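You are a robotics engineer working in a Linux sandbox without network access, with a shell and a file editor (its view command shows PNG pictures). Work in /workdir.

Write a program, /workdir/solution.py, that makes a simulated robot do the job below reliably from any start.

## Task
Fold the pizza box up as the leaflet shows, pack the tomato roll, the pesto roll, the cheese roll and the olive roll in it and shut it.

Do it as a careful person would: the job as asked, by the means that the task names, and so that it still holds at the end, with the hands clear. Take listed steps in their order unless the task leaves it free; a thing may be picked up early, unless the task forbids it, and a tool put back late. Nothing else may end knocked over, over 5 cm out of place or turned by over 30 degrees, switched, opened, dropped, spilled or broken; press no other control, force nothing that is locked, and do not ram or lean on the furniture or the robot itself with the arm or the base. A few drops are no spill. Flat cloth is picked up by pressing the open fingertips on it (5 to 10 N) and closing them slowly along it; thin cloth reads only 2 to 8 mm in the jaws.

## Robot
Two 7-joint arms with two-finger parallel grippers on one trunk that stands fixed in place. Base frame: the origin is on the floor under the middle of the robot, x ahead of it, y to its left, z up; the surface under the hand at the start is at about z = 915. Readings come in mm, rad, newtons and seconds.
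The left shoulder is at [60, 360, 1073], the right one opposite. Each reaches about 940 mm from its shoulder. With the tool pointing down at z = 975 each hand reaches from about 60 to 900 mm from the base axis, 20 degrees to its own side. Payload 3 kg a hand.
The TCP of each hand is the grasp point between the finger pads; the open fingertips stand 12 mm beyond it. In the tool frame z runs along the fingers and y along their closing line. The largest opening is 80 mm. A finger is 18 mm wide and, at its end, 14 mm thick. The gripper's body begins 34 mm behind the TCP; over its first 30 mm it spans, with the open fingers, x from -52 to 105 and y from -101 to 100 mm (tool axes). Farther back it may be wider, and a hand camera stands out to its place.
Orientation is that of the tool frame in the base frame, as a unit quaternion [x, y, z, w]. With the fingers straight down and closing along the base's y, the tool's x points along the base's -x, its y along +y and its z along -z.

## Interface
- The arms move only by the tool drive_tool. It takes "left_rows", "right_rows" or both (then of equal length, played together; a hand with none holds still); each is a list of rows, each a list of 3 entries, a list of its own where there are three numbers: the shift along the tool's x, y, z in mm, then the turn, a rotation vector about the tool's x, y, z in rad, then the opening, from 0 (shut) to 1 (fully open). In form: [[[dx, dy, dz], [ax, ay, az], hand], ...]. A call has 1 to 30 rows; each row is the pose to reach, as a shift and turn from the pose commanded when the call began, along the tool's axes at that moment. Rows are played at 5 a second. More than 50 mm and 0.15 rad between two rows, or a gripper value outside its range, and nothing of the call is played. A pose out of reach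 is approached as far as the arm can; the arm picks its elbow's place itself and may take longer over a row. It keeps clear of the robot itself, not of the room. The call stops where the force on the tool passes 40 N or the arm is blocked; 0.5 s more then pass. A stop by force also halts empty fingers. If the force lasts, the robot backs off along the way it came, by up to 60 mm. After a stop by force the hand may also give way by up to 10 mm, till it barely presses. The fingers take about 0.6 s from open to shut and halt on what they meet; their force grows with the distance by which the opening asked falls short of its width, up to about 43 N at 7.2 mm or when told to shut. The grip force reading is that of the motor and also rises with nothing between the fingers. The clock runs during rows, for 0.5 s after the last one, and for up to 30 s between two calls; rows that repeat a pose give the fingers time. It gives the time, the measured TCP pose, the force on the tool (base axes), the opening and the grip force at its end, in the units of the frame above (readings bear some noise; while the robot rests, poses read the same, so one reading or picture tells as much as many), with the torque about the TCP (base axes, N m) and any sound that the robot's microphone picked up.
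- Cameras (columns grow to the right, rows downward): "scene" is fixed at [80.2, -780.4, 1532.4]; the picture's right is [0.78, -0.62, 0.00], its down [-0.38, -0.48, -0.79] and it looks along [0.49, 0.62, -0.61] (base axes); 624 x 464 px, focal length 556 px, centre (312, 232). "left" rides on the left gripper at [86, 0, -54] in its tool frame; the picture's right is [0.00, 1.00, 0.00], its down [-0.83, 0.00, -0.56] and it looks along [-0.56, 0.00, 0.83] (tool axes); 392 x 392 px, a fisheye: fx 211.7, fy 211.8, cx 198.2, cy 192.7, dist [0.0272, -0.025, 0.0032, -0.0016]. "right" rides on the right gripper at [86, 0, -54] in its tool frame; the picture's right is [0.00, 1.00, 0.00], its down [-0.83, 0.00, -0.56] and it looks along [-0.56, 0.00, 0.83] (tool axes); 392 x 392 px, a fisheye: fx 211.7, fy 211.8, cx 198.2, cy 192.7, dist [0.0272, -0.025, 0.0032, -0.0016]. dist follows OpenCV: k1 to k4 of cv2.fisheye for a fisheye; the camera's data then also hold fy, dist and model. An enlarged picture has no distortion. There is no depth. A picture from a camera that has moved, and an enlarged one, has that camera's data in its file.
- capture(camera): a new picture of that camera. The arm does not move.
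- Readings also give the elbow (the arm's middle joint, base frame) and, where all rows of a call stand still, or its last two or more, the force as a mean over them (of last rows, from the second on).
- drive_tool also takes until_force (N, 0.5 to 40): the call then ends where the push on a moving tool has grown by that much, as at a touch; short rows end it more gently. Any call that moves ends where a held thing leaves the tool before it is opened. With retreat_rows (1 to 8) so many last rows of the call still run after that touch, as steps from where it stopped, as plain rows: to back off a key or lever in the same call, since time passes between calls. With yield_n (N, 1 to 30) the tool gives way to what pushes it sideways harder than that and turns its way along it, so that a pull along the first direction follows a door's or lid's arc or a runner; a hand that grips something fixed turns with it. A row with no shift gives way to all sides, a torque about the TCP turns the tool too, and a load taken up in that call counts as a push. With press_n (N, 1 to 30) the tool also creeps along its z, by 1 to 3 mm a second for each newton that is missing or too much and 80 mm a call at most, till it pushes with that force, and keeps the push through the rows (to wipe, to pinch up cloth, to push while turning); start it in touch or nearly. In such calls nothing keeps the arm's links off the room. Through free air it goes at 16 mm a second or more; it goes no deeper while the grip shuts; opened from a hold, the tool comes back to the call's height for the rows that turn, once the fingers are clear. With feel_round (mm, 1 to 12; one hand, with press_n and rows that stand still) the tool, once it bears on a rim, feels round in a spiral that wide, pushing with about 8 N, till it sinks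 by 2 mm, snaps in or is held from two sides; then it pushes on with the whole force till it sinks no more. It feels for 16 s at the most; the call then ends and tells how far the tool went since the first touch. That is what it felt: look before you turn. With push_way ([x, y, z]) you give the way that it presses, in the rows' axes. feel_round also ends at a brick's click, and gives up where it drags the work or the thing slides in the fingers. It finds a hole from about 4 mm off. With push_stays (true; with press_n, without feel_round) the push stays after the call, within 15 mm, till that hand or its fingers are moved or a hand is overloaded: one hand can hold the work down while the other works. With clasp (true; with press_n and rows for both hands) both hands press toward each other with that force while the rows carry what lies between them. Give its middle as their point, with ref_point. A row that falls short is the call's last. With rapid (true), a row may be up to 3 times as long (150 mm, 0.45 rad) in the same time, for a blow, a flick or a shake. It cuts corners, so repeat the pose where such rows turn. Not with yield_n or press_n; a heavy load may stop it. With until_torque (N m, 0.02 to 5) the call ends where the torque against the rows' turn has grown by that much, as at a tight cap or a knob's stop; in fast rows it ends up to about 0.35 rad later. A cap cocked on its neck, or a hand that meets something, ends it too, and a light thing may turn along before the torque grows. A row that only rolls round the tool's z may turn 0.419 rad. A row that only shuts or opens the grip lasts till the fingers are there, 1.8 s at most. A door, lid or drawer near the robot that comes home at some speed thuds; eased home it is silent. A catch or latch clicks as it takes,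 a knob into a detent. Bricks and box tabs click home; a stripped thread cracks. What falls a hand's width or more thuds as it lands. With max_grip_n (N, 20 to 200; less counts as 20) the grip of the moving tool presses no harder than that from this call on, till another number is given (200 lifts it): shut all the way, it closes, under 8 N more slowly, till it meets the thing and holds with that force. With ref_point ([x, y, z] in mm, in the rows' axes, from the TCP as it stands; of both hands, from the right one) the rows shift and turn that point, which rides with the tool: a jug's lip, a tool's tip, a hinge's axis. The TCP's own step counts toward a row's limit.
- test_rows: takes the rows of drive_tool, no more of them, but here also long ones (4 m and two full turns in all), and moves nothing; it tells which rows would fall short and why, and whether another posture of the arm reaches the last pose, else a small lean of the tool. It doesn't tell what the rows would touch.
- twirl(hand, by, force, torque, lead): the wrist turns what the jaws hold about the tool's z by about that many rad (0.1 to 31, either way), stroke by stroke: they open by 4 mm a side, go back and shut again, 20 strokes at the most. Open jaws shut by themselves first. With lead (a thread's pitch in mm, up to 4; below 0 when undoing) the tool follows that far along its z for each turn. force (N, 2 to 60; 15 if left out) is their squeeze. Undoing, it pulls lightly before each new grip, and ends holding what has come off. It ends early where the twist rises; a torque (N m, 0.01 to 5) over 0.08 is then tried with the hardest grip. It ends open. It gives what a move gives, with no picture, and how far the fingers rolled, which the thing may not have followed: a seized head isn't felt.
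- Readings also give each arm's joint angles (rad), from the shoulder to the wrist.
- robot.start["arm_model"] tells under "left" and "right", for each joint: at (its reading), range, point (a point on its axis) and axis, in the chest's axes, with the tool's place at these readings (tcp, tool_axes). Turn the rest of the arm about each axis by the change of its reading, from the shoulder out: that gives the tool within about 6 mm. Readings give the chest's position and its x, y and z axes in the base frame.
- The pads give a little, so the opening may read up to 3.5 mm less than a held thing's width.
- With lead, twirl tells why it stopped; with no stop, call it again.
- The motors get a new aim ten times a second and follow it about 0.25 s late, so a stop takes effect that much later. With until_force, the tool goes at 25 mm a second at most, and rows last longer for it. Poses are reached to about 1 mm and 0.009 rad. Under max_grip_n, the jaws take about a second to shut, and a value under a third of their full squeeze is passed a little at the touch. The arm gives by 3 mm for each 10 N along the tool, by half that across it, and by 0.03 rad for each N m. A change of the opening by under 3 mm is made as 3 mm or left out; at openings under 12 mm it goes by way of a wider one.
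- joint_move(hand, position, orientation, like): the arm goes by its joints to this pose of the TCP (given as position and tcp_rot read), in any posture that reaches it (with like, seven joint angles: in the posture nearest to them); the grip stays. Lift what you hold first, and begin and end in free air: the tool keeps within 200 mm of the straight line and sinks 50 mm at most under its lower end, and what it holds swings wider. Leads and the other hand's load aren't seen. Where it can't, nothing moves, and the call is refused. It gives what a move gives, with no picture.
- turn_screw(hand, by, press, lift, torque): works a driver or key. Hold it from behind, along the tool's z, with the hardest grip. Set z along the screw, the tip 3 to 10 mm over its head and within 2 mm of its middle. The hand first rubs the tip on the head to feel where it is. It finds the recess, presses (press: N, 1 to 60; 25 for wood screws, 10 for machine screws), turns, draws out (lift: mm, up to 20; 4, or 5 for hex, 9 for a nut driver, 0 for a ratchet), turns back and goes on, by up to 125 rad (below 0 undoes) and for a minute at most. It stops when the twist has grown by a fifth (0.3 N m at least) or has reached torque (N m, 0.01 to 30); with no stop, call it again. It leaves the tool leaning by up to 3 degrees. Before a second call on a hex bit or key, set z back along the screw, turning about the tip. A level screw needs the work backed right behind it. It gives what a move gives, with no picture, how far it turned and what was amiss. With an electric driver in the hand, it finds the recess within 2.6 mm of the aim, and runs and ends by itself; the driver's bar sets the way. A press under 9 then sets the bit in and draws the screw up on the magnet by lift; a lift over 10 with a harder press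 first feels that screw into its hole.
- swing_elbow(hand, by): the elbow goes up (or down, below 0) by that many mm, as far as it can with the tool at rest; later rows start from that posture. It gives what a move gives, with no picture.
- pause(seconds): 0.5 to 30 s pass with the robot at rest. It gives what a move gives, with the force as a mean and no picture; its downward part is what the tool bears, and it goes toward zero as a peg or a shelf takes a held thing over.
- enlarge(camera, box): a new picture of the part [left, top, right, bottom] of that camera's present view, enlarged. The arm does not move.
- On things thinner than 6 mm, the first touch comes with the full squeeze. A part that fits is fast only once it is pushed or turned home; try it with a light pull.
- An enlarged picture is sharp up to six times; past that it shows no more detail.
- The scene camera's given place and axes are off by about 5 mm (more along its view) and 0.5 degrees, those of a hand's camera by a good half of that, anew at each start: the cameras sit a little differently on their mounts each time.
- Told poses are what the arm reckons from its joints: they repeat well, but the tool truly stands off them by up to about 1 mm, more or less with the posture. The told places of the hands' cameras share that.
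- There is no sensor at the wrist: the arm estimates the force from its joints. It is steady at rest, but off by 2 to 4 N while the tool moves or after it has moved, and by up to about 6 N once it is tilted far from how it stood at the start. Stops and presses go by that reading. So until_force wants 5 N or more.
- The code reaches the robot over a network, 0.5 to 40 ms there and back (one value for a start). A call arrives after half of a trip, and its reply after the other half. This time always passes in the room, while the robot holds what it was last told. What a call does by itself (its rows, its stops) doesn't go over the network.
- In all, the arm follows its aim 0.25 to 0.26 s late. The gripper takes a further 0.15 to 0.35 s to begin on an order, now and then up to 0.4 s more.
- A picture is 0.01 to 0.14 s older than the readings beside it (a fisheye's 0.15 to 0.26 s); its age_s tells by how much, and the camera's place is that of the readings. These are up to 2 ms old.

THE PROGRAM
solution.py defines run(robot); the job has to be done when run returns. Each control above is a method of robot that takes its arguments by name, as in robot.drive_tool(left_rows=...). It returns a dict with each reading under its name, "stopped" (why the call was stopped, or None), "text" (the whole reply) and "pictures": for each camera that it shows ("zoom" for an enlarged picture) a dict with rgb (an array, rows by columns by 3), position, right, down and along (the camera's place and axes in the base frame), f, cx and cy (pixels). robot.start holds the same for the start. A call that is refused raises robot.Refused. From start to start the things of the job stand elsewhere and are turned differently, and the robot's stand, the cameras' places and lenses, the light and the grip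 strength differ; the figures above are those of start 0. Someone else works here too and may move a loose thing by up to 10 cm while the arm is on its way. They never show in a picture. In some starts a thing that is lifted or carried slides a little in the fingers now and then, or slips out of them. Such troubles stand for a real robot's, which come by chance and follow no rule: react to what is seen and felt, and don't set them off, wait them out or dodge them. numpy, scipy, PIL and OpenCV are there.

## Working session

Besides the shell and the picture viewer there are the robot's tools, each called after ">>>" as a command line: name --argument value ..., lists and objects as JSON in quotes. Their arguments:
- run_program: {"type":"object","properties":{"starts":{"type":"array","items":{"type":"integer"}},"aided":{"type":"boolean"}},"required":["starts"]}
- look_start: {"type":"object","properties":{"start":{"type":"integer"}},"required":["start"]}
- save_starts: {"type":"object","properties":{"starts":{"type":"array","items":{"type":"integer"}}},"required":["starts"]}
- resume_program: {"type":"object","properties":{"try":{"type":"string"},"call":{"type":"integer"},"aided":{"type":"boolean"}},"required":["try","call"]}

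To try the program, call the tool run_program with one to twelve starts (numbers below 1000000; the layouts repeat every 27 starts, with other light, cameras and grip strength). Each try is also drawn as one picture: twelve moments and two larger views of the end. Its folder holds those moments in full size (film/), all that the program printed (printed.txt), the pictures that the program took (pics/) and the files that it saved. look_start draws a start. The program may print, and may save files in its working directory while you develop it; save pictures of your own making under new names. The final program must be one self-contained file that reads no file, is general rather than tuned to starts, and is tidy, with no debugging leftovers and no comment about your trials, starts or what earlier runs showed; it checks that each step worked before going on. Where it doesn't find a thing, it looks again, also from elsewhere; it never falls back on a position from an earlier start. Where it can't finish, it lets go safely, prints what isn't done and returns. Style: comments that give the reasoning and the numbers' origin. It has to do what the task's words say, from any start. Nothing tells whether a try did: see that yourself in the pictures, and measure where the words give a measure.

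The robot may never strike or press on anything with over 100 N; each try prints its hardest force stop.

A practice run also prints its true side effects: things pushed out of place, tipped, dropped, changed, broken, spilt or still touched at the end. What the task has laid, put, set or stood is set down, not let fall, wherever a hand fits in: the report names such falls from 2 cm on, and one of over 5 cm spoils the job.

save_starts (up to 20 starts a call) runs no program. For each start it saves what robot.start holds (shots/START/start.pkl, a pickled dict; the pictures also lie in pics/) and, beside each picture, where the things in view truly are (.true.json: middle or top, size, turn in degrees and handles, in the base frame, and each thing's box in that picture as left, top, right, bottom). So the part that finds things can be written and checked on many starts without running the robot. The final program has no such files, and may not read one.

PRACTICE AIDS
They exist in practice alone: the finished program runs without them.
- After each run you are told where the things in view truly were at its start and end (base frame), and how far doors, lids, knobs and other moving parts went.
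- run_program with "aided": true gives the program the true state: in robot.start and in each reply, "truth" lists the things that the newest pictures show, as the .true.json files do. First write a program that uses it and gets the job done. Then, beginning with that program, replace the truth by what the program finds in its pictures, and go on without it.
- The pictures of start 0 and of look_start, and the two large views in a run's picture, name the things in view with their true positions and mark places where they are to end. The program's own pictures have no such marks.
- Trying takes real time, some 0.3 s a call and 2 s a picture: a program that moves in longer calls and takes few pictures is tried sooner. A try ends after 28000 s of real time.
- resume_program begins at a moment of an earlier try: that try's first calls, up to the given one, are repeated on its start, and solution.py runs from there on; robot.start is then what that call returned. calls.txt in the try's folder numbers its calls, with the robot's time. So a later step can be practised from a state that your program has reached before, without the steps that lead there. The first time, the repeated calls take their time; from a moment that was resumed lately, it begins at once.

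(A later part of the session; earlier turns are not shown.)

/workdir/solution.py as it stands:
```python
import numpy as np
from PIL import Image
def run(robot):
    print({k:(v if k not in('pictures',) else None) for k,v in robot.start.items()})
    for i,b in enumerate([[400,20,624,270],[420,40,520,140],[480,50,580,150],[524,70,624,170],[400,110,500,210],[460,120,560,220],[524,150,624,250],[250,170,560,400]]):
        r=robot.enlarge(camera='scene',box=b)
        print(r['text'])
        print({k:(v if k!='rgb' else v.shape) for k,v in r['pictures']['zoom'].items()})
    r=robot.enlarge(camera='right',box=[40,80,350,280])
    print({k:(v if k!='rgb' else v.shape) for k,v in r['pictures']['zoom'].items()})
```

View /workdir/pics/leaf.png

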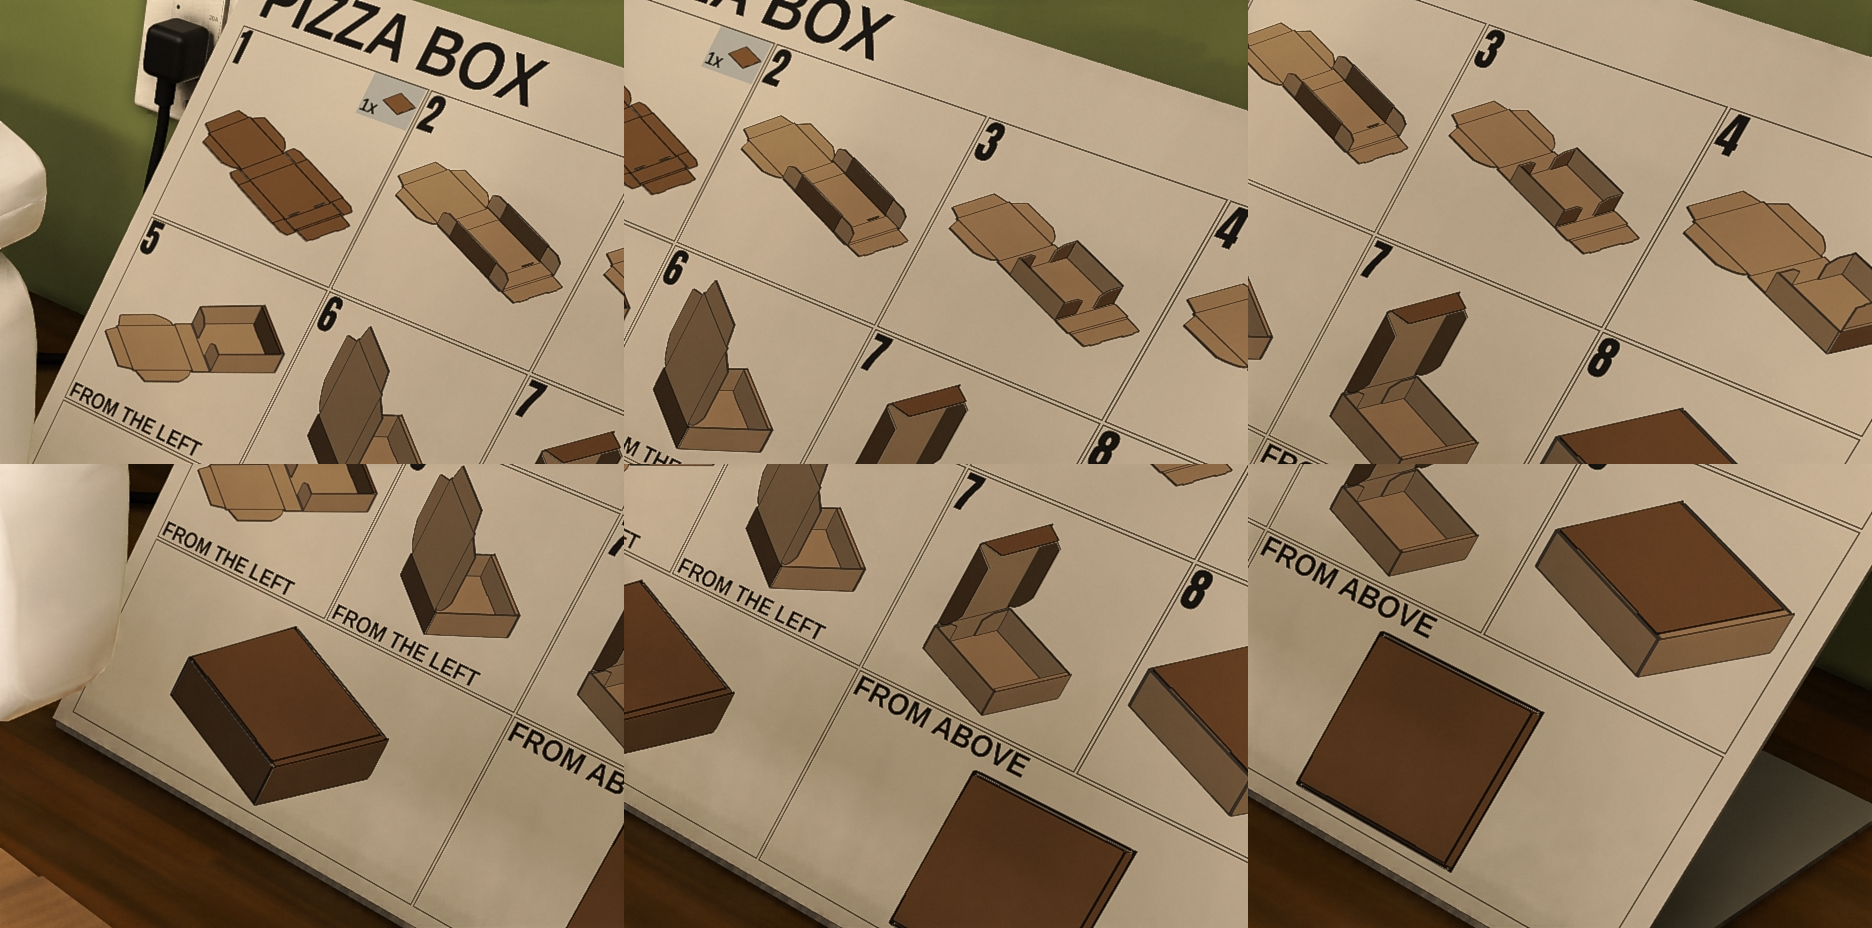

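View /workdir/pics/starts.png

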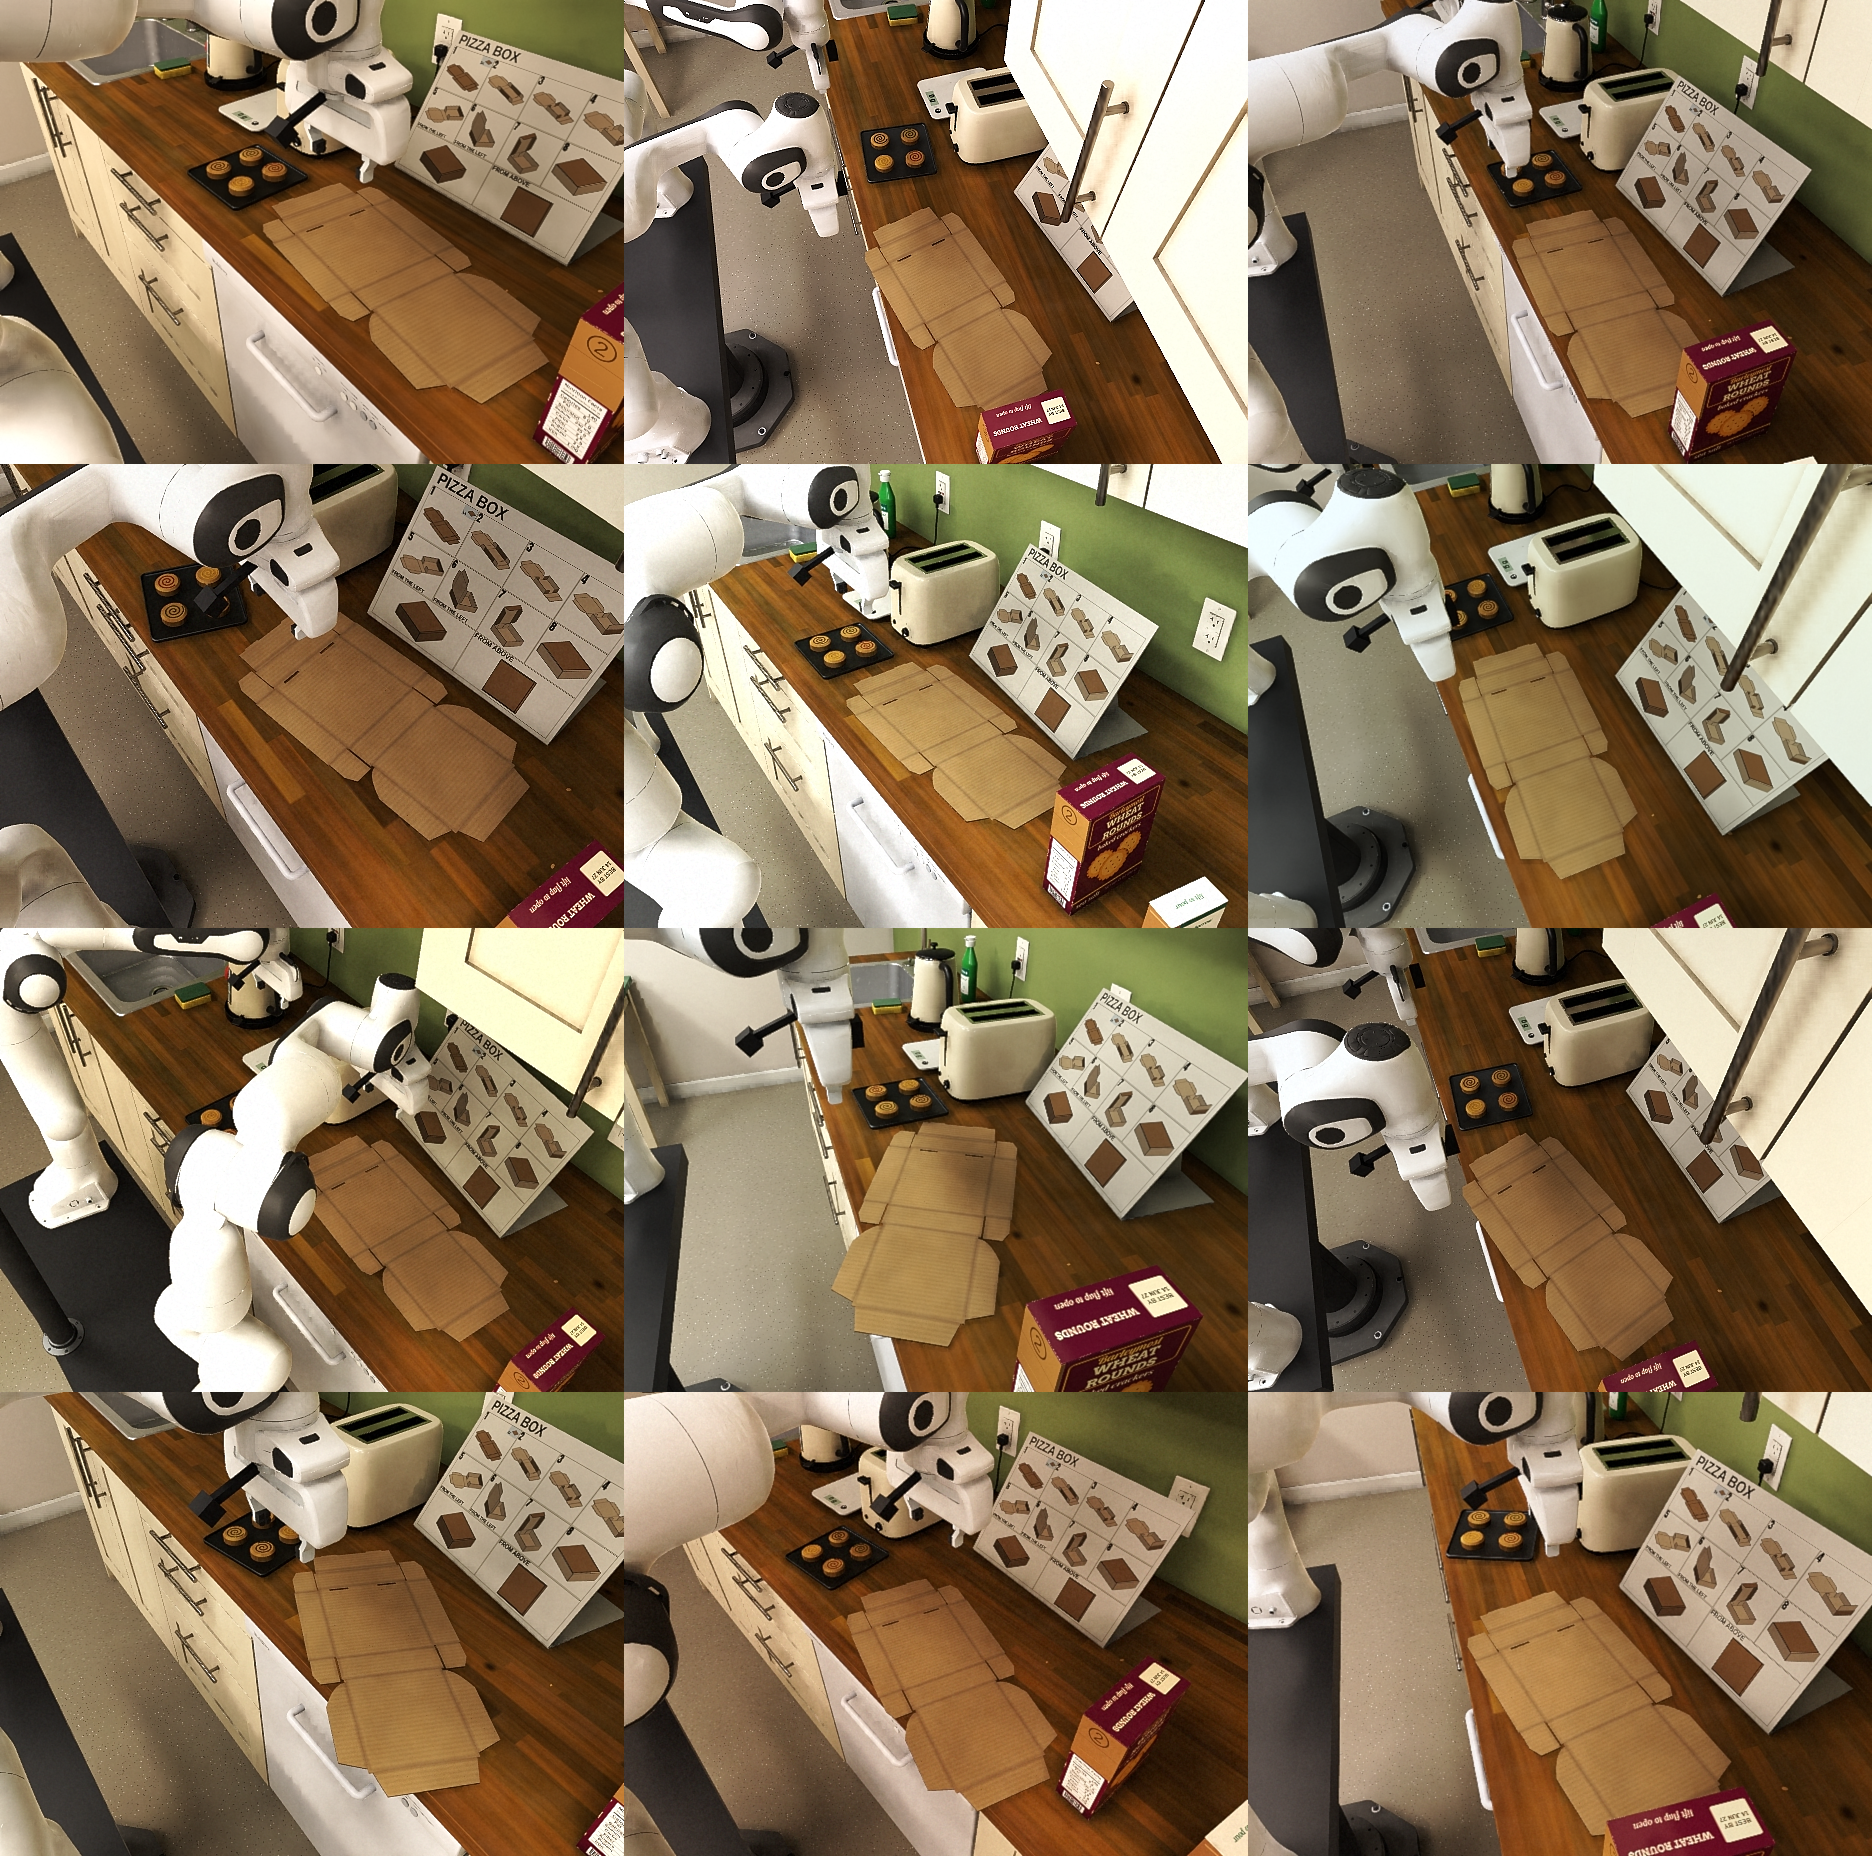

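```bash
cd /workdir; cat > geo.py <<'EOF'
import json,glob,numpy as np,pickle
seen={}
for s in range(14):
    T={}
    for f in glob.glob(f'shots/{s}/pics/*.true.json'):
        for t in json.load(open(f))['things']: T[t['name']]=t
    b=T['pizza box']; c=np.array(b['centre']); y=np.radians(b['yaw'])
    R=np.array([[np.cos(y),-np.sin(y),0],[np.sin(y),np.cos(y),0],[0,0,1]])
    st=pickle.load(open(f'shots/{s}/start.pkl','rb'))
    print(s,b['centre'],b['size'],b['yaw'],'rolls',[(k[:2],T[k]['centre'][:2],T[k]['size'][0],T[k]['size'][2]) for k in T if 'roll' in k and 'box' not in k],st['left_position'],st['right_position'],st['chest position'],st['pictures']['scene']['position'])
    for k,t in T.items():
        if 'pivot' in t:
            seen.setdefault(k,[]).append(np.r_[R.T@(np.array(t['pivot'])-c),R.T@(np.array(t['centre'])-c),R.T@np.array(t['axis']),R.T@(np.array(t['handles'][0])-c) if 'handles' in t else [0,0,0],t['shut_open']])
        elif k not in seen: seen[k]=None; print('   ',t)
np.set_printoptions(precision=1,suppress=True,linewidth=200)
for k,v in seen.items():
    if v: print(k,len(v),np.mean(v,0),np.std(v,0).max())
EOF
python3 geo.py
```

```text
0 [628.0, -220.0, 916.0] [173.0, 183.0, 3.0] 174.0 rolls [('to', [637.0, 67.0], 52.0, 20.0), ('pe', [634.0, 151.0], 52.0, 20.0), ('ch', [553.0, 64.0], 52.0, 20.0), ('ol', [550.0, 147.0], 52.0, 20.0)] [591.8, 275.2, 1257.2] [506.5, -290.2, 1168.7] [0.1, 0.0, 1073.1] [  80.2 -780.4 1532.4]
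    {'name': 'pizza box', 'centre': [628.0, -220.0, 916.0], 'size': [173.0, 183.0, 3.0], 'yaw': 174.0, 'tilt': 0, 'foot_top_z': [915.0, 918.0], 'box': [-21, 97, 49, 181]}
    {'name': 'tomato roll', 'centre': [637.0, 67.0, 929.0], 'size': [52.0, 52.0, 20.0], 'yaw': -88.0, 'tilt': 0, 'foot_top_z': [919.0, 939.0], 'box': [83, 125, 111, 153]}
    {'name': 'pizza box inside', 'top': [627.0, -221.0, 918.0], 'size': [146.0, 146.0], 'yaw': 174.0}
    {'name': 'pesto roll', 'centre': [634.0, 151.0, 929.0], 'size': [52.0, 52.0, 20.0], 'yaw': -18.0, 'tilt': 0, 'foot_top_z': [919.0, 939.0], 'box': [120, 122, 149, 150]}
    {'name': 'cheese roll', 'centre': [553.0, 64.0, 929.0], 'size': [52.0, 52.0, 20.0], 'yaw': 52.0, 'tilt': 0, 'foot_top_z': [919.0, 939.0], 'box': [73, 84, 104, 115]}
    {'name': 'olive roll', 'centre': [550.0, 147.0, 929.0], 'size': [52.0, 52.0, 20.0], 'yaw': 122.0, 'tilt': 0, 'foot_top_z': [919.0, 939.0], 'box': [112, 77, 145, 109]}
    {'name': 'kitchen scale tare button', 'centre': [726.0, 277.0, 934.0], 'handles': [[726.0, 277.0, 936.0]], 'moves': 'slides', 'axis': [0.0, 0.0, -1.0], 'now': -0.0, 'shut_open': [0.0, 2.0], 'box': [197, 175, 205, 182]}
1 [725.0, -241.0, 916.0] [173.0, 183.0, 3.0] -167.0 rolls [('to', [766.0, 122.0], 52.0, 20.0), ('pe', [774.0, 206.0], 52.0, 20.0), ('ch', [682.0, 130.0], 52.0, 20.0), ('ol', [690.0, 213.0], 52.0, 20.0)] [562.6, 243.9, 1168.2] [503.2, -166.0, 1179.2] [0.1, 0.1, 1072.9] [ 520.7 -893.4 2121.6]
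    {'name': 'small baking tin', 'centre': [728.0, 168.0, 920.0], 'size': [190.0, 190.0, 10.0], 'yaw': -95.0, 'tilt': 0, 'foot_top_z': [915.0, 925.0], 'box': [102, 162, 215, 251]}
2 [720.0, -190.0, 916.0] [173.0, 183.0, 3.0] 178.0 rolls [('to', [769.0, 129.0], 52.0, 20.0), ('pe', [767.0, 213.0], 52.0, 20.0), ('ch', [685.0, 127.0], 52.0, 20.0), ('ol', [683.0, 211.0], 52.0, 20.0)] [597.2, 321.8, 1245.7] [559.3, -141.8, 1219.4] [-0.1, -0.1, 1073.0] [  295.1 -1063.9  1848.2]
3 [621.0, -218.0, 916.0] [173.0, 183.0, 3.0] -170.0 rolls [('to', [484.0, 189.0], 52.0, 20.0), ('pe', [455.0, 110.0], 52.0, 20.0), ('ch', [563.0, 160.0], 52.0, 20.0), ('ol', [534.0, 81.0], 52.0, 20.0)] [474.0, 217.3, 1198.3] [487.7, -232.1, 1229.4] [0.0, -0.0, 1073.0] [ 202.2 -697.6 1823.2]
    {'name': 'toaster lever', 'centre': [786.0, 90.0, 1041.0], 'handles': [[667.0, 90.0, 1078.0]], 'moves': 'slides', 'axis': [0.0, 0.0, -1.0], 'now': -0.0, 'shut_open': [0.0, 76.0], 'box': [118, 269, 130, 281]}
4 [625.0, -111.0, 916.0] [173.0, 183.0, 3.0] -178.0 rolls [('to', [627.0, 179.0], 52.0, 20.0), ('pe', [628.0, 263.0], 52.0, 20.0), ('ch', [543.0, 180.0], 52.0, 20.0), ('ol', [544.0, 264.0], 52.0, 20.0)] [619.1, 286.9, 1233.6] [474.9, -98.1, 1237.9] [-0.2, 0.1, 1072.9] [   45.2 -1024.9  1761.7]
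    {'name': 'toaster', 'centre': [867.0, 190.0, 1010.0], 'size': [170.0, 270.0, 190.0], 'yaw': -90.0, 'tilt': 0, 'foot_top_z': [915.0, 1105.0], 'box': [86, 172, 194, 319]}
    {'name': 'kitchen scale', 'centre': [810.0, 385.0, 924.0], 'size': [170.0, 220.0, 18.0], 'yaw': -88.0, 'tilt': 0, 'foot_top_z': [915.0, 933.0], 'box': [203, 157, 289, 243]}
5 [701.0, -186.0, 916.0] [173.0, 183.0, 3.0] 176.0 rolls [('to', [639.0, 230.0], 52.0, 20.0), ('pe', [640.0, 146.0], 52.0, 20.0), ('ch', [723.0, 230.0], 52.0, 20.0), ('ol', [724.0, 146.0], 52.0, 20.0)] [522.7, 310.1, 1187.9] [545.6, -197.4, 1248.9] [-0.0, 0.2, 1073.1] [ 522.2 -708.6 1831.7]
6 [534.0, -223.0, 916.0] [173.0, 183.0, 3.0] 176.0 rolls [('to', [368.0, 130.0], 52.0, 20.0), ('pe', [452.0, 131.0], 52.0, 20.0), ('ch', [368.0, 214.0], 52.0, 20.0), ('ol', [452.0, 215.0], 52.0, 20.0)] [583.0, 244.7, 1191.5] [590.0, -147.7, 1149.7] [-0.0, 0.1, 1073.1] [-104.  -812.5 2057. ]
    {'name': 'toaster cancel button', 'centre': [580.0, 120.0, 953.0], 'handles': [[579.0, 120.0, 953.0]], 'moves': 'slides', 'axis': [1.0, 0.0, 0.0], 'now': -0.0, 'shut_open': [0.0, 2.0], 'box': [108, 125, 117, 131]}
7 [715.0, -87.0, 916.0] [173.0, 183.0, 3.0] 150.0 rolls [('to', [666.0, 263.0], 52.0, 20.0), ('pe', [670.0, 179.0], 52.0, 20.0), ('ch', [750.0, 267.0], 52.0, 20.0), ('ol', [754.0, 183.0], 52.0, 20.0)] [516.8, 233.6, 1258.2] [517.4, -142.4, 1192.4] [0.0, 0.0, 1072.8] [ 453.9 -783.8 1518.4]
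8 [728.0, -338.0, 916.0] [173.0, 183.0, 3.0] -165.0 rolls [('to', [745.0, -30.0], 52.0, 20.0), ('pe', [752.0, 54.0], 52.0, 20.0), ('ch', [661.0, -23.0], 52.0, 20.0), ('ol', [668.0, 61.0], 52.0, 20.0)] [575.4, 104.5, 1176.0] [539.7, -348.1, 1192.7] [-0.1, 0.1, 1072.9] [ 593.2 -809.3 1848.7]
9 [701.0, -257.0, 916.0] [173.0, 183.0, 3.0] 153.0 rolls [('to', [700.0, 117.0], 52.0, 20.0), ('pe', [618.0, 99.0], 52.0, 20.0), ('ch', [718.0, 35.0], 52.0, 20.0), ('ol', [635.0, 17.0], 52.0, 20.0)] [613.5, 218.2, 1149.0] [480.3, -311.3, 1223.1] [0.0, 0.2, 1073.0] [ 193.6 -779.4 1593.4]
10 [630.0, -208.0, 916.0] [173.0, 183.0, 3.0] 163.0 rolls [('to', [615.0, 119.0], 52.0, 20.0), ('pe', [698.0, 128.0], 52.0, 20.0), ('ch', [605.0, 202.0], 52.0, 20.0), ('ol', [689.0, 212.0], 52.0, 20.0)] [498.7, 279.6, 1202.4] [628.6, -240.5, 1221.6] [-0.0, 0.2, 1073.1] [ 219.9 -733.9 1637.2]
11 [604.0, -180.0, 916.0] [173.0, 183.0, 3.0] -166.0 rolls [('to', [585.0, 199.0], 52.0, 20.0), ('pe', [613.0, 279.0], 52.0, 20.0), ('ch', [506.0, 227.0], 52.0, 20.0), ('ol', [533.0, 306.0], 52.0, 20.0)] [483.2, 339.3, 1210.8] [572.6, -168.1, 1202.9] [-0.0, 0.1, 1073.0] [ 408.7 -850.2 1665.9]
12 [674.0, -289.0, 916.0] [173.0, 183.0, 3.0] 157.0 rolls [('to', [664.0, 23.0], 52.0, 20.0), ('pe', [748.0, 27.0], 52.0, 20.0), ('ch', [660.0, 107.0], 52.0, 20.0), ('ol', [744.0, 111.0], 52.0, 20.0)] [545.2, 219.5, 1247.2] [574.7, -284.8, 1213.3] [0.1, 0.1, 1073.1] [  19.  -974.9 1881.1]
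13 [720.0, -223.0, 916.0] [173.0, 183.0, 3.0] 165.0 rolls [('to', [749.0, 112.0], 52.0, 20.0), ('pe', [746.0, 196.0], 52.0, 20.0), ('ch', [666.0, 108.0], 52.0, 20.0), ('ol', [662.0, 192.0], 52.0, 20.0)] [577.6, 253.4, 1152.8] [642.9, -260.8, 1220.7] [-0.1, 0.1, 1073.0] [ 426.2 -916.5 1563.1]
pizza box right back ear 13 [111.3  88.3   0.  110.3 115.3   0.    1.    0.    0.  106.4 135.9   0.   90.    0. ] 0.7208346715612854
pizza box right side 13 [ 86.6   0.1   0.  110.9   0.    0.    0.   -1.    0.    0.    0.    0.   90.    0. ] 0.7163777487531001
pizza box back wall 12 [  0.1  91.6   0.   -0.  115.7   0.    1.    0.    0.    0.    0.    0.   90.    0. ] 0.6368094852202304
pizza box right lid wing 8 [ 81.8 226.2   0.  100.4 229.7   0.    0.   -1.    0.  113.5 240.6   0.   90.    0. ] 1.1820836351423767
pizza box lid 6 [ -0.2 139.5   0.   -0.4 226.    0.    1.    0.    0.    0.    0.    0.   90.    0. ] 0.9125517968677281
pizza box right front ear 12 [ 111.5  -88.2    0.   110.9 -117.3    0.    -1.    -0.     0.   106.6 -140.3    0.    90.     0. ] 0.8391354916123055
pizza box left back ear 5 [-111.    87.6    0.  -110.5  114.4    0.     1.     0.     0.  -100.8  135.2    0.    90.     0. ] 0.7271792343610065
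pizza box front wall 12 [   0.1  -91.8    0.     0.2 -115.9    0.    -1.     0.     0.     0.     0.     0.    90.     0. ] 0.7456650844404462
pizza box left side 7 [ -86.4   -0.1    0.  -110.7   -0.1    0.     0.     1.     0.     0.     0.     0.    90.     0. ] 0.6627329589689265
pizza box wall top 9 [   0.3 -139.6    0.     0.1 -143.1    0.    -1.    -0.     0.     0.     0.     0.    90.     0. ] 0.8554852233291008
pizza box inner wall 6 [  -0.3 -146.4    0.    -0.1 -170.2    0.    -1.     0.     0.    -0.2 -185.5    0.    90.     0. ] 1.1715132582863976
toaster browning dial 5 [-139.2 -286.1   37.  -133.4 -286.4   37.    -1.     0.     0.  -132.4 -286.4   37.     0.   250. ] 90.17687359653216
pizza box left front ear 4 [-111.3  -88.2    0.  -110.8 -117.5    0.    -1.     0.     0.  -100.9 -140.4    0.    90.     0. ] 0.8933551904589621
pizza box lid flap 1 [ -2.6 312.6   0.   -2.5 332.3   0.    1.    0.    0.   -2.8 344.8   0.   90.    0. ] 0.0
pizza box left lid wing 1 [ -83.   225.7    0.  -102.   228.6    0.    -0.     1.     0.  -115.2  239.5    0.    90.     0. ] 0.0
kettle switch 1 [ 145.  -716.3   37.   166.6 -683.9   37.    -0.8    0.5    0.   168.8 -679.4   41.     0.    14. ] 0.0
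```

```bash
cd /workdir; python3 -c "import mujoco" ; pip list 2>/dev/null | head -30; mkdir -p dev; cat > dev/lib0.py <<'EOF'
import numpy as np
from scipy.spatial.transform import Rotation as Rot
np.set_printoptions(precision=1,suppress=True,linewidth=200)
def rv(v): return Rot.from_rotvec(v).as_matrix()
def rz(d): return rv([0,0,np.radians(d)])
def ry(d): return rv([0,np.radians(d),0])
def rx(d): return rv([np.radians(d),0,0])
TIP=12.0
class Dev:
    def __init__(s,robot):
        s.r=robot; s.last=robot.start; s.T={}; s.n=0
        s.cmd={h:s.meas(h) for h in('left','right')}
        s.op={h:min(1,s.last[h+'_gripper_width']/80) for h in('left','right')}
        s.note(robot.start); s.frame()
    def meas(s,h): return np.array(s.last[h+'_position'],float),Rot.from_quat(s.last[h+'_tcp_rot']).as_matrix()
    def note(s,r):
        if 'left_position' in r: s.last=r
        for t in r.get('truth',[]) or []: s.T[t['name']]=t
    def frame(s):
        if 'pizza box' not in s.T: s.look()
        b=s.T['pizza box']; s.c=np.array([b['centre'][0],b['centre'][1],915.0]); s.R=rz(b['yaw'])
    def W(s,p): return s.c+s.R@np.array(p,float)
    def B(s,p): return s.R.T@(np.array(p,float)-s.c)
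    def angles(s,r):
        return ' '.join(f"{t['name'][10:].replace(' ','_')}={t['now']:.0f}" for t in r.get('truth',[]) if 'now' in t and t['name'].startswith('pizza'))+''.join(f" | box {t['centre']} {t['yaw']} tilt {t['tilt']}" for t in r.get('truth',[]) if t['name']=='pizza box')
    def look(s,cam='scene',tag=''):
        r=s.r.capture(camera=cam); s.n+=1; s.note(r); print('#',s.n,tag,s.angles(r)); return r
    def zoom(s,p,half=110,cam='scene',tag=''):
        C=s.scene; d=s.W(p)-C['position']; z=d@C['along']; x=C['cx']+C['f']*(d@C['right'])/z; y=C['cy']+C['f']*(d@C['down'])/z; k=half*C['f']/z
        r=s.r.enlarge(camera=cam,box=[int(max(0,x-k*1.34)),int(max(0,y-k)),int(min(624,x+k*1.34)),int(min(464,y+k))]); s.n+=1; s.note(r); print('#',s.n,tag,s.angles(r)); return r
    def pose(s,tip,Rb):
        R=s.R@Rb; return s.W(tip)-TIP*R[:,2],R
    def tip(s,h):
        p,R=s.meas(h); return s.B(p+TIP*R[:,2])
    def sync(s,h): s.cmd[h]=s.meas(h)
    def expand(s,h,way,step,astep):
        p0,R0=s.cmd[h]; o0=s.op[h]; out=[]
        for w in way:
            p,R=s.pose(w[0],w[1]); o=w[2] if len(w)>2 and w[2] is not None else o0
            d=Rot.from_matrix(R0.T@R).as_rotvec()
            n=max(1,int(np.ceil(max(np.linalg.norm(p-p0)/step,np.linalg.norm(d)/astep))))
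            t0=p0+TIP*R0[:,2]; t1=p+TIP*R[:,2]
            for i in range(1,n+1):
                Ri=R0@rv(d*i/n); out.append((t0+(t1-t0)*i/n-TIP*Ri[:,2],Ri,o))
            p0,R0,o0=p,R,o
        return out
    def go(s,left=None,right=None,step=40,astep=0.13,tag='',hold=0,**kw):
        P={h:s.expand(h,w,step,astep) for h,w in(('left',left),('right',right)) if w}
        n=max(len(v) for v in P.values())+hold
        for h in P: P[h]+=[P[h][-1]]*(n-len(P[h]))
        for i in range(0,n,30):
            a={}
            for h in P:
                p0,R0=s.cmd[h]
                a[h+'_rows']=[[(R0.T@(p-p0)).tolist(),Rot.from_matrix(R0.T@R).as_rotvec().tolist(),float(o)] for p,R,o in P[h][i:i+30]]
            r=s.r.drive_tool(**a,**kw); s.n+=1; s.note(r)
            for h in P:
                p,R,o=P[h][i:i+30][-1]; s.cmd[h]=(p,R); s.op[h]=o
            if r['stopped'] or 'press_n' in kw:
                for h in P: s.sync(h)
            if r['stopped']: break
        extra=[l for l in r['text'].split('\n') if not l.startswith(('left_','right_','t:','chest'))]
        print('#',s.n,tag,'t',r['t'],' '.join(f"{h[0].upper()} tip {s.tip(h)} err {s.R.T@(s.meas(h)[0]-s.cmd[h][0])} F {s.R.T@np.array(r[h+'_ft_force'])} w {r[h+'_gripper_width']} g {r[h+'_grip_force']}" for h in P),r['stopped'] or '',extra or '')
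        return r
# tool straight down, its x along the box's +u (towards the robot), turned by a about the vertical
DOWN=np.diag([1.,-1,-1])
def down(a=0): return rz(a)@DOWN
EOF
cat > dev/e1.py <<'EOF'
def run(robot):
    d=Dev(robot); d.scene=robot.start['pictures']['scene']
    r=d.go(right=[([150,40,150],down(),0)],left=[([0,-170,200],down(90),0)],tag='over')
    print(r['text'],r.keys())
    d.go(left=[([0,-170,12],down(90))],right=[([150,40,12],down())])
    d.go(left=[([0,-170,-2],down(90))],until_force=6,step=2)
    d.go(left=[(d.tip('left'),down(90))],press_n=15,push_stays=True,hold=8)
    d.go(right=[([150,40,-4],down())],until_force=6,step=2)
    z=d.tip('right')[2]
    d.go(right=[([150,40,1],down())])
    d.zoom([130,40,0],60)
    d.go(right=[([138,40,1],down())],until_force=6,step=1)
    d.zoom([130,40,0],60)
    u=d.tip('right')[0]
    d.go(right=[([u-1.5,40,8],down())],step=1)
    d.zoom([130,40,0],60)
    d.go(right=[([u-4,40,16],down())],step=1)
    d.zoom([130,40,0],60)
    d.look()
EOF
cat dev/lib0.py dev/e1.py > solution.py
```

```text
(no output)
```

>>> run_program --starts '[0]' --aided true

```text
start 0: the program ran to its end; ended at 21 s after 14 calls; force stops 0; side effects: pizza box inner is still touched; pizza box right side is still touched; picture: runs/003_start0/film.png
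truly, at the start (base frame, mm): pizza box middle [628.0, -220.0, 916.0], turned 174.0 degrees; tomato roll middle [637.0, 67.0, 929.0], turned -88.0 degrees; pizza box inside top [627.0, -221.0, 918.0], turned 174.0 degrees; pesto roll middle [634.0, 151.0, 929.0], turned -18.0 degrees; cheese roll middle [553.0, 64.0, 929.0], turned 52.0 degrees; olive roll middle [550.0, 147.0, 929.0], turned 122.0 degrees; pizza box right back ear middle [505.0, -322.0, 916.0], turned to 0.0 degrees (shut 90.0, open 0.0); pizza box right side middle [518.0, -207.0, 916.0], turned to 0.0 degrees (shut 90.0, open 0.0); pizza box back wall middle [615.0, -335.0, 916.0], turned to -0.0 degrees (shut 90.0, open 0.0); pizza box right lid wing middle [502.0, -437.0, 916.0], turned to 0.0 degrees (shut 90.0, open 0.0); pizza box lid middle [603.0, -444.0, 916.0], turned to 0.0 degrees (shut 90.0, open 0.0); pizza box right front ear middle [531.0, -91.0, 916.0], turned to -0.0 degrees (shut 90.0, open 0.0); pizza box left back ear middle [725.0, -346.0, 916.0], turned to 0.0 degrees (shut 90.0, open 0.0); pizza box front wall middle [640.0, -104.0, 916.0], turned to -0.0 degrees (shut 90.0, open 0.0); pizza box left side middle [738.0, -232.0, 916.0], turned to 0.0 degrees (shut 90.0, open 0.0); kitchen scale tare button middle [726.0, 277.0, 934.0], slid to -0.0 (shut 0.0, open 2.0)
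truly, at the end (base frame, mm): pizza box middle [635.0, -220.0, 926.0], turned 176.0 degrees; tomato roll middle [637.0, 67.0, 929.0], turned -88.0 degrees; pizza box inside top [635.0, -222.0, 928.0], turned 176.0 degrees; pesto roll middle [634.0, 151.0, 929.0], turned -18.0 degrees; cheese roll middle [553.0, 64.0, 929.0], turned 52.0 degrees; olive roll middle [550.0, 147.0, 929.0], turned 122.0 degrees; pizza box inner wall middle [648.0, -51.0, 916.0], turned to 2.2 degrees (shut 90.0, open 0.0); pizza box wall top middle [646.0, -78.0, 917.0], turned to 1.7 degrees (shut 90.0, open 0.0); pizza box right side middle [525.0, -211.0, 927.0], turned to 2.1 degrees (shut 90.0, open 0.0); pizza box front wall middle [644.0, -105.0, 918.0], turned to 0.0 degrees (shut 90.0, open 0.0); pizza box right back ear middle [516.0, -326.0, 935.0], turned to 0.0 degrees (shut 90.0, open 0.0); pizza box right front ear middle [534.0, -95.0, 919.0], turned to 0.2 degrees (shut 90.0, open 0.0); pizza box left front ear middle [754.0, -112.0, 918.0], turned to 0.3 degrees (shut 90.0, open 0.0); dishwasher heat dry button middle [448.0, -317.0, 803.0], slid to -0.0 (shut 0.0, open 2.0); pizza box back wall middle [626.0, -335.0, 933.0], turned to -1.8 degrees (shut 90.0, open 0.0); small baking tin middle [593.0, 107.0, 920.0], turned -88.0 degrees
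truly, parts that move: pizza box right back ear turns from 90 (shut) to 0 (open) degrees: 0 at the start, 0 to 0 on the way, 0 at the end; pizza box right side turns from 90 (shut) to 0 (open) degrees: 0 at the start, 0 to 2.1 on the way, 2.1 at the end; pizza box back wall turns from 90 (shut) to 0 (open) degrees: -0 at the start, -1.8 to -0 on the way, -1.8 at the end; pizza box right lid wing turns from 90 (shut) to 0 (open) degrees: 0 at the start, 0 to 0 on the way, 0 at the end; pizza box lid turns from 90 (shut) to 0 (open) degrees: 0 at the start, 0 to 0 on the way, 0 at the end; pizza box right front ear turns from 90 (shut) to 0 (open) degrees: -0 at the start, -0 to 0.2 on the way, 0.2 at the end; pizza box left back ear turns from 90 (shut) to 0 (open) degrees: 0 at the start, 0 to 0 on the way, 0 at the end; pizza box front wall turns from 90 (shut) to 0 (open) degrees: -0 at the start, -0 to -0 on the way, 0 at the end
w 0.0 g 33.3 stopped in row 7 (left hand): the force on the tool changed by as much as was asked; the commanded pose now lies on the row's line, as far along as the tool got ["left joints allow a turn about the tool's z of: [6.109, 0.0]", "stopped in row 7 (left hand): the force on the tool changed by as much as was asked; the commanded pose now lies on the row's line, as far along as the tool got"]
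# 4  t 10.3 L tip [  -0.5 -170.1    3.8] err [0. 0. 0.] F [ 1.9 -2.4 14.8] w 0.0 g 33.5  ["left joints allow a turn about the tool's z of: [6.109, 0.0]"]
# 5  t 12.4 R tip [151.   40.3   0.6] err [0. 0. 0.] F [-0.9  0.9  0.8] w 0.0 g 33.9 stopped in row 8 (right hand): the force on the tool changed by as much as was asked; the commanded pose now lies on the row's line, as far along as the tool got ["right joints allow a turn about the tool's z of: [1.745, -4.014]", "stopped in row 8 (right hand): the force on the tool changed by as much as was asked; the commanded pose now lies on the row's line, as far along as the tool got"]
# 6  t 13.2 R tip [149.9  40.1   0.5] err [-0.1  0.1 -0.5] F [-0.9 -0.1  0.4] w 0.0 g 33.2  ["right joints allow a turn about the tool's z of: [1.745, -4.014]"]
# 7  inner_wall=0 wall_top=-0 front_wall=-0 right_side=-0 right_back_ear=0 right_front_ear=-0 left_front_ear=-0 back_wall=0 | box [628.0, -220.0, 917.0] 174.0 tilt 0
# 8  t 16.3 R tip [138.3  40.5   0.9] err [ 0.3  0.5 -0.1] F [3.8 2.  0.2] w 0.0 g 33.4  ["right joints allow a turn about the tool's z of: [1.745, -4.014]"]
# 9  inner_wall=0 wall_top=-0 right_side=-0 front_wall=0 right_back_ear=0 right_front_ear=0 left_front_ear=0 back_wall=-0 | box [632.0, -220.0, 917.0] 175.0 tilt 0
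# 10  t 18.5 R tip [137.1  40.3   7.1] err [ 0.3  0.3 -0.9] F [ 2.9  2.  -1.4] w 0.0 g 33.1  ["right joints allow a turn about the tool's z of: [1.745, -4.014]"]
# 11  inner_wall=1 wall_top=1 right_side=2 front_wall=0 right_back_ear=0 right_front_ear=0 left_front_ear=0 back_wall=-2 | box [634.0, -220.0, 920.0] 175.0 tilt 2
# 12  t 20.8 R tip [135.3  40.6  14.6] err [ 1.   0.6 -1.4] F [ 4.1  2.2 -0.9] w 0.0 g 32.7  ["right joints allow a turn about the tool's z of: [1.745, -4.014]"]
# 13  inner_wall=2 wall_top=2 right_side=2 front_wall=0 right_back_ear=0 right_front_ear=0 left_front_ear=0 back_wall=-2 | box [635.0, -220.0, 926.0] 176.0 tilt 4
# 14  inner_wall=2 wall_top=2 right_side=2 front_wall=0 right_back_ear=0 right_front_ear=0 left_front_ear=0 back_wall=-2 | box [635.0, -220.0, 926.0] 176.0 tilt 4
```

```bash
cd /workdir; head -c 2500 runs/003_start0/printed.txt | grep -v '^left_\|^right_'; ls runs/003_start0/pics; cat > dev/sheet.py <<'EOF'
import sys,glob
from PIL import Image,ImageDraw
# usage: sheet.py run [cols] [w] [pattern/ids...]
run=sorted(glob.glob(f'/workdir/runs/{int(sys.argv[1]):03d}_*'))[0]
cols=int(sys.argv[2]); w=int(sys.argv[3]); sel=sys.argv[4:]
fs=[f for f in sorted(glob.glob(run+'/pics/*.png')) if not f.split('/')[-1].startswith('000')]
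if sel and sel[0]=='film': fs=sorted(glob.glob(run+'/film/*.png')); sel=sel[1:]
if sel:
    if sel[0].isdigit(): fs=[f for f in fs if int(f.split('/')[-1].split('_')[0]) in map(int,sel)]
    else: fs=[f for f in fs if sel[0] in f.split('/')[-1]]
ims=[Image.open(f).convert('RGB') for f in fs]
h=max(int(w*i.height/i.width) for i in ims) if all(i.width==i.height for i in ims) else int(w*464/624)
W=Image.new('RGB',(w*cols,h*((len(ims)+cols-1)//cols)))
for k,(i,f) in enumerate(zip(ims,fs)):
    s=min(w/i.width,h/i.height); i=i.resize((int(i.width*s),int(i.height*s)),Image.LANCZOS); ImageDraw.Draw(i).text((3,3),f.split('/')[-1][:-4],fill=(255,255,0)); W.paste(i,((k%cols)*w,(k//cols)*h))
W.save('/workdir/pics/s.png'); print(W.size,len(ims))
EOF
python3 dev/sheet.py 3 2 560 zoom
```

```text
# 1 over t 3.9 L tip [   0.1 -171.8  199.5] err [ 0.1 -1.8 -0.5] F [-3.1  0.5  0. ] w 0.0 g 32.8 R tip [149.8  39.5 150.1] err [-0.3 -0.5  0.1] F [ 0.2  0.6 -0.2] w 0.0 g 33.5  ["left joints allow a turn about the tool's z of: [5.934, 0.0]", "right joints allow a turn about the tool's z of: [2.443, -4.189]"]
t: 3.9
left joints allow a turn about the tool's z of: [5.934, 0.0]
right joints allow a turn about the tool's z of: [2.443, -4.189]
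chest position: [-0.0, 0.0, 1073.1]
chest axes: [[1.0, 0.0, 0.0001], [0.0, 1.0, 0.0], [-0.0001, 0.0, 1.0]] dict_keys(['stopped', 'text', 't', 'left_position', 'left_tcp_rot', 'left_ft_force', 'left_torque', 'left_gripper_width', 'left_grip_force', 'left_joint angles', 'left_elbow', 'right_position', 'right_tcp_rot', 'right_ft_force', 'right_torque', 'right_gripper_width', 'right_grip_force', 'right_joint angles', 'right_elbow', "left joints allow a turn about the tool's z of", "right joints allow a turn about the tool's z of", 'chest position', 'chest axes', 'truth', 'pictures'])
# 2  t 6.1 L tip [   0.1 -170.9   11.9] err [ 0.1 -0.9 -0.1] F [-1.7 -1.8  1.5] w 0.0 g 33.4 R tip [150.5  40.1  11.8] err [ 0.5  0.1 -0.2] F [-0.6  0.7  0.5] w 0.0 g 33.0  ["left joints allow a turn about the tool's z of: [6.109, 0.0]", "right joints allow a turn about the tool's z of: [1.745, -4.014]"]
# 3  t 8.0 L tip [  -0.1 -170.2    3.9] err [0. 0. 0.] F [-2.3  0.2  3.3] w 0.0 g 33.3 stopped in row 7 (left hand): the force on the tool changed by as much as was asked; the commanded pose now lies on the row's line, as far along as the tool got ["left joints allow a turn about the tool's z of: [6.109, 0.0]", "stopped in row 7 (left hand): the force on the tool changed by as much as was asked; the commanded pose now lies on the row's line, as far along as the tool got"]
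# 4  t 10.3 L tip [  -0.5 -170.1    3.8] err [0. 0. 0.] F [ 1.9 -2.4 14.8] w 0.0 g
000_left.json
000_left.png
000_right.json
000_right.png
000_scene.json
000_scene.png
009_zoom.json
009_zoom.png
011_zoom.json
011_zoom.png
014_zoom.json
014_zoom.png
016_zoom.json
016_zoom.png
017_scene.json
017_scene.png
(1120, 832) 4
```

View /workdir/pics/s.png

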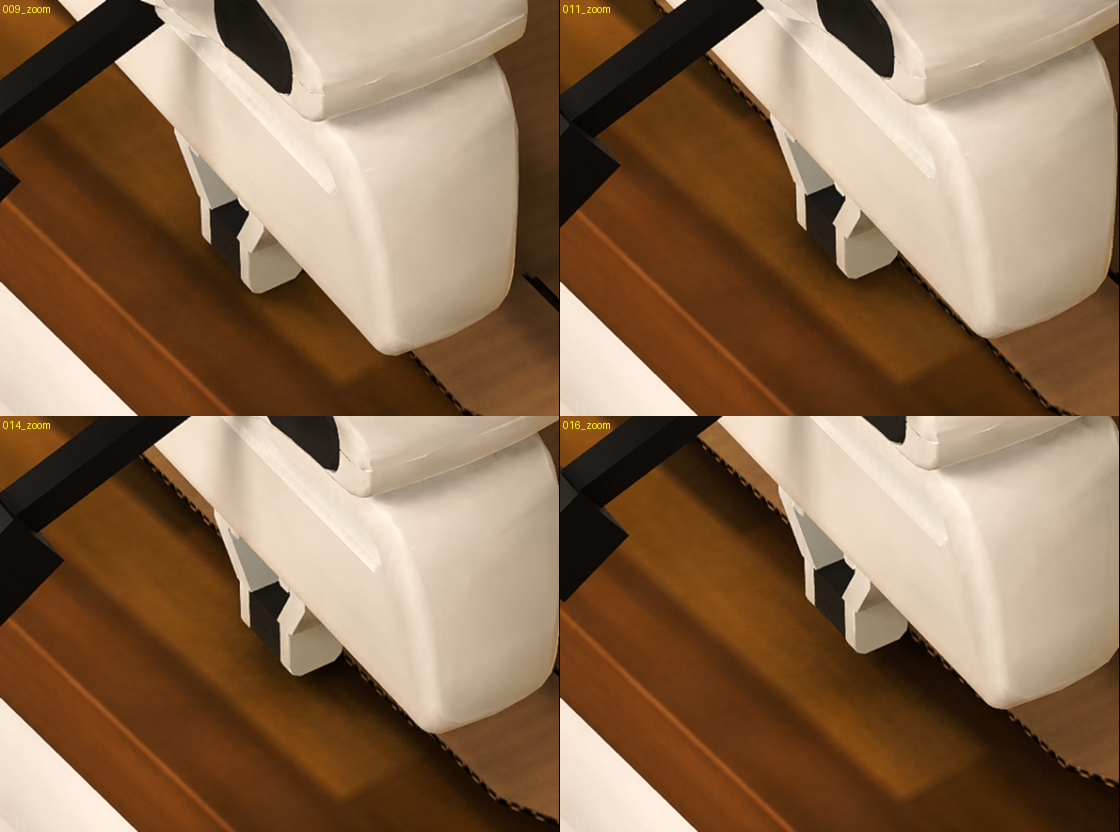

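```bash
cd /workdir; python3 - <<'EOF'
s=open('dev/lib0.py').read()
s=s.replace("not l.startswith(('left_','right_','t:','chest'))","not l.startswith(('left_','right_','t:','chest','left joints','right joints','stopped'))").replace("r['stopped'] or ''","(r['stopped'] or '')[:90]")
open('dev/lib0.py','w').write(s)
EOF
cat > dev/e2.py <<'EOF'
def run(robot):
    d=Dev(robot); d.scene=robot.start['pictures']['scene']
    H=rx(12)@ry(-12)@down(0)
    d.go(right=[([150,50,150],down(),0)],left=[([-10,-50,200],H,0)],tag='over')
    d.go(left=[([-10,-50,15],H)],right=[([150,50,12],down())])
    d.go(left=[([-10,-50,-2],H)],until_force=6,step=2)
    d.go(left=[(d.tip('left'),H)],press_n=20,push_stays=True,hold=8)
    d.go(right=[([150,50,1.2],down())],step=4)
    def arc(a,R=46.5):
        a=np.radians(a)
        return [86.5+R*np.cos(a)+9+1.5*np.sin(a),50,max(1.2,1.5+R*np.sin(a)-3-12*np.sin(a)**2)]
    d.go(right=[(arc(0),down())],step=1)
    d.zoom([100,0,0],150)
    d.go(right=[(arc(a),down()) for a in range(0,31,2)],step=2)
    d.zoom([100,0,0],150)
    d.go(right=[(arc(a),down()) for a in range(30,61,2)],step=2)
    d.zoom([100,0,0],150)
    p=d.tip('right')
    d.go(right=[(p+[30,0,0],down())],step=3)
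    d.zoom([100,0,0],150,tag='released')
    d.go(right=[(arc(a),down()) for a in range(50,91,4)],step=3)
    d.zoom([100,0,0],150)
    p=d.tip('right')
    d.go(right=[(p+[35,0,0],down())],step=3)
    d.zoom([100,0,0],150,tag='released')
    d.go(right=[(p+[-18,0,0],down())],step=3)
    d.zoom([100,0,0],150)
    d.go(right=[(p+[35,0,0],down())],step=3)
    d.zoom([100,0,0],150,tag='released')
    d.go(right=[(p+[-32,0,0],down())],step=3)
    d.zoom([100,0,0],150)
    d.go(right=[(p+[35,0,0],down())],step=3)
    d.zoom([100,0,0],150,tag='released')
    robot.pause(seconds=20)
    d.look()
EOF
cat dev/lib0.py dev/e2.py > solution.py
```

```text
(no output)
```

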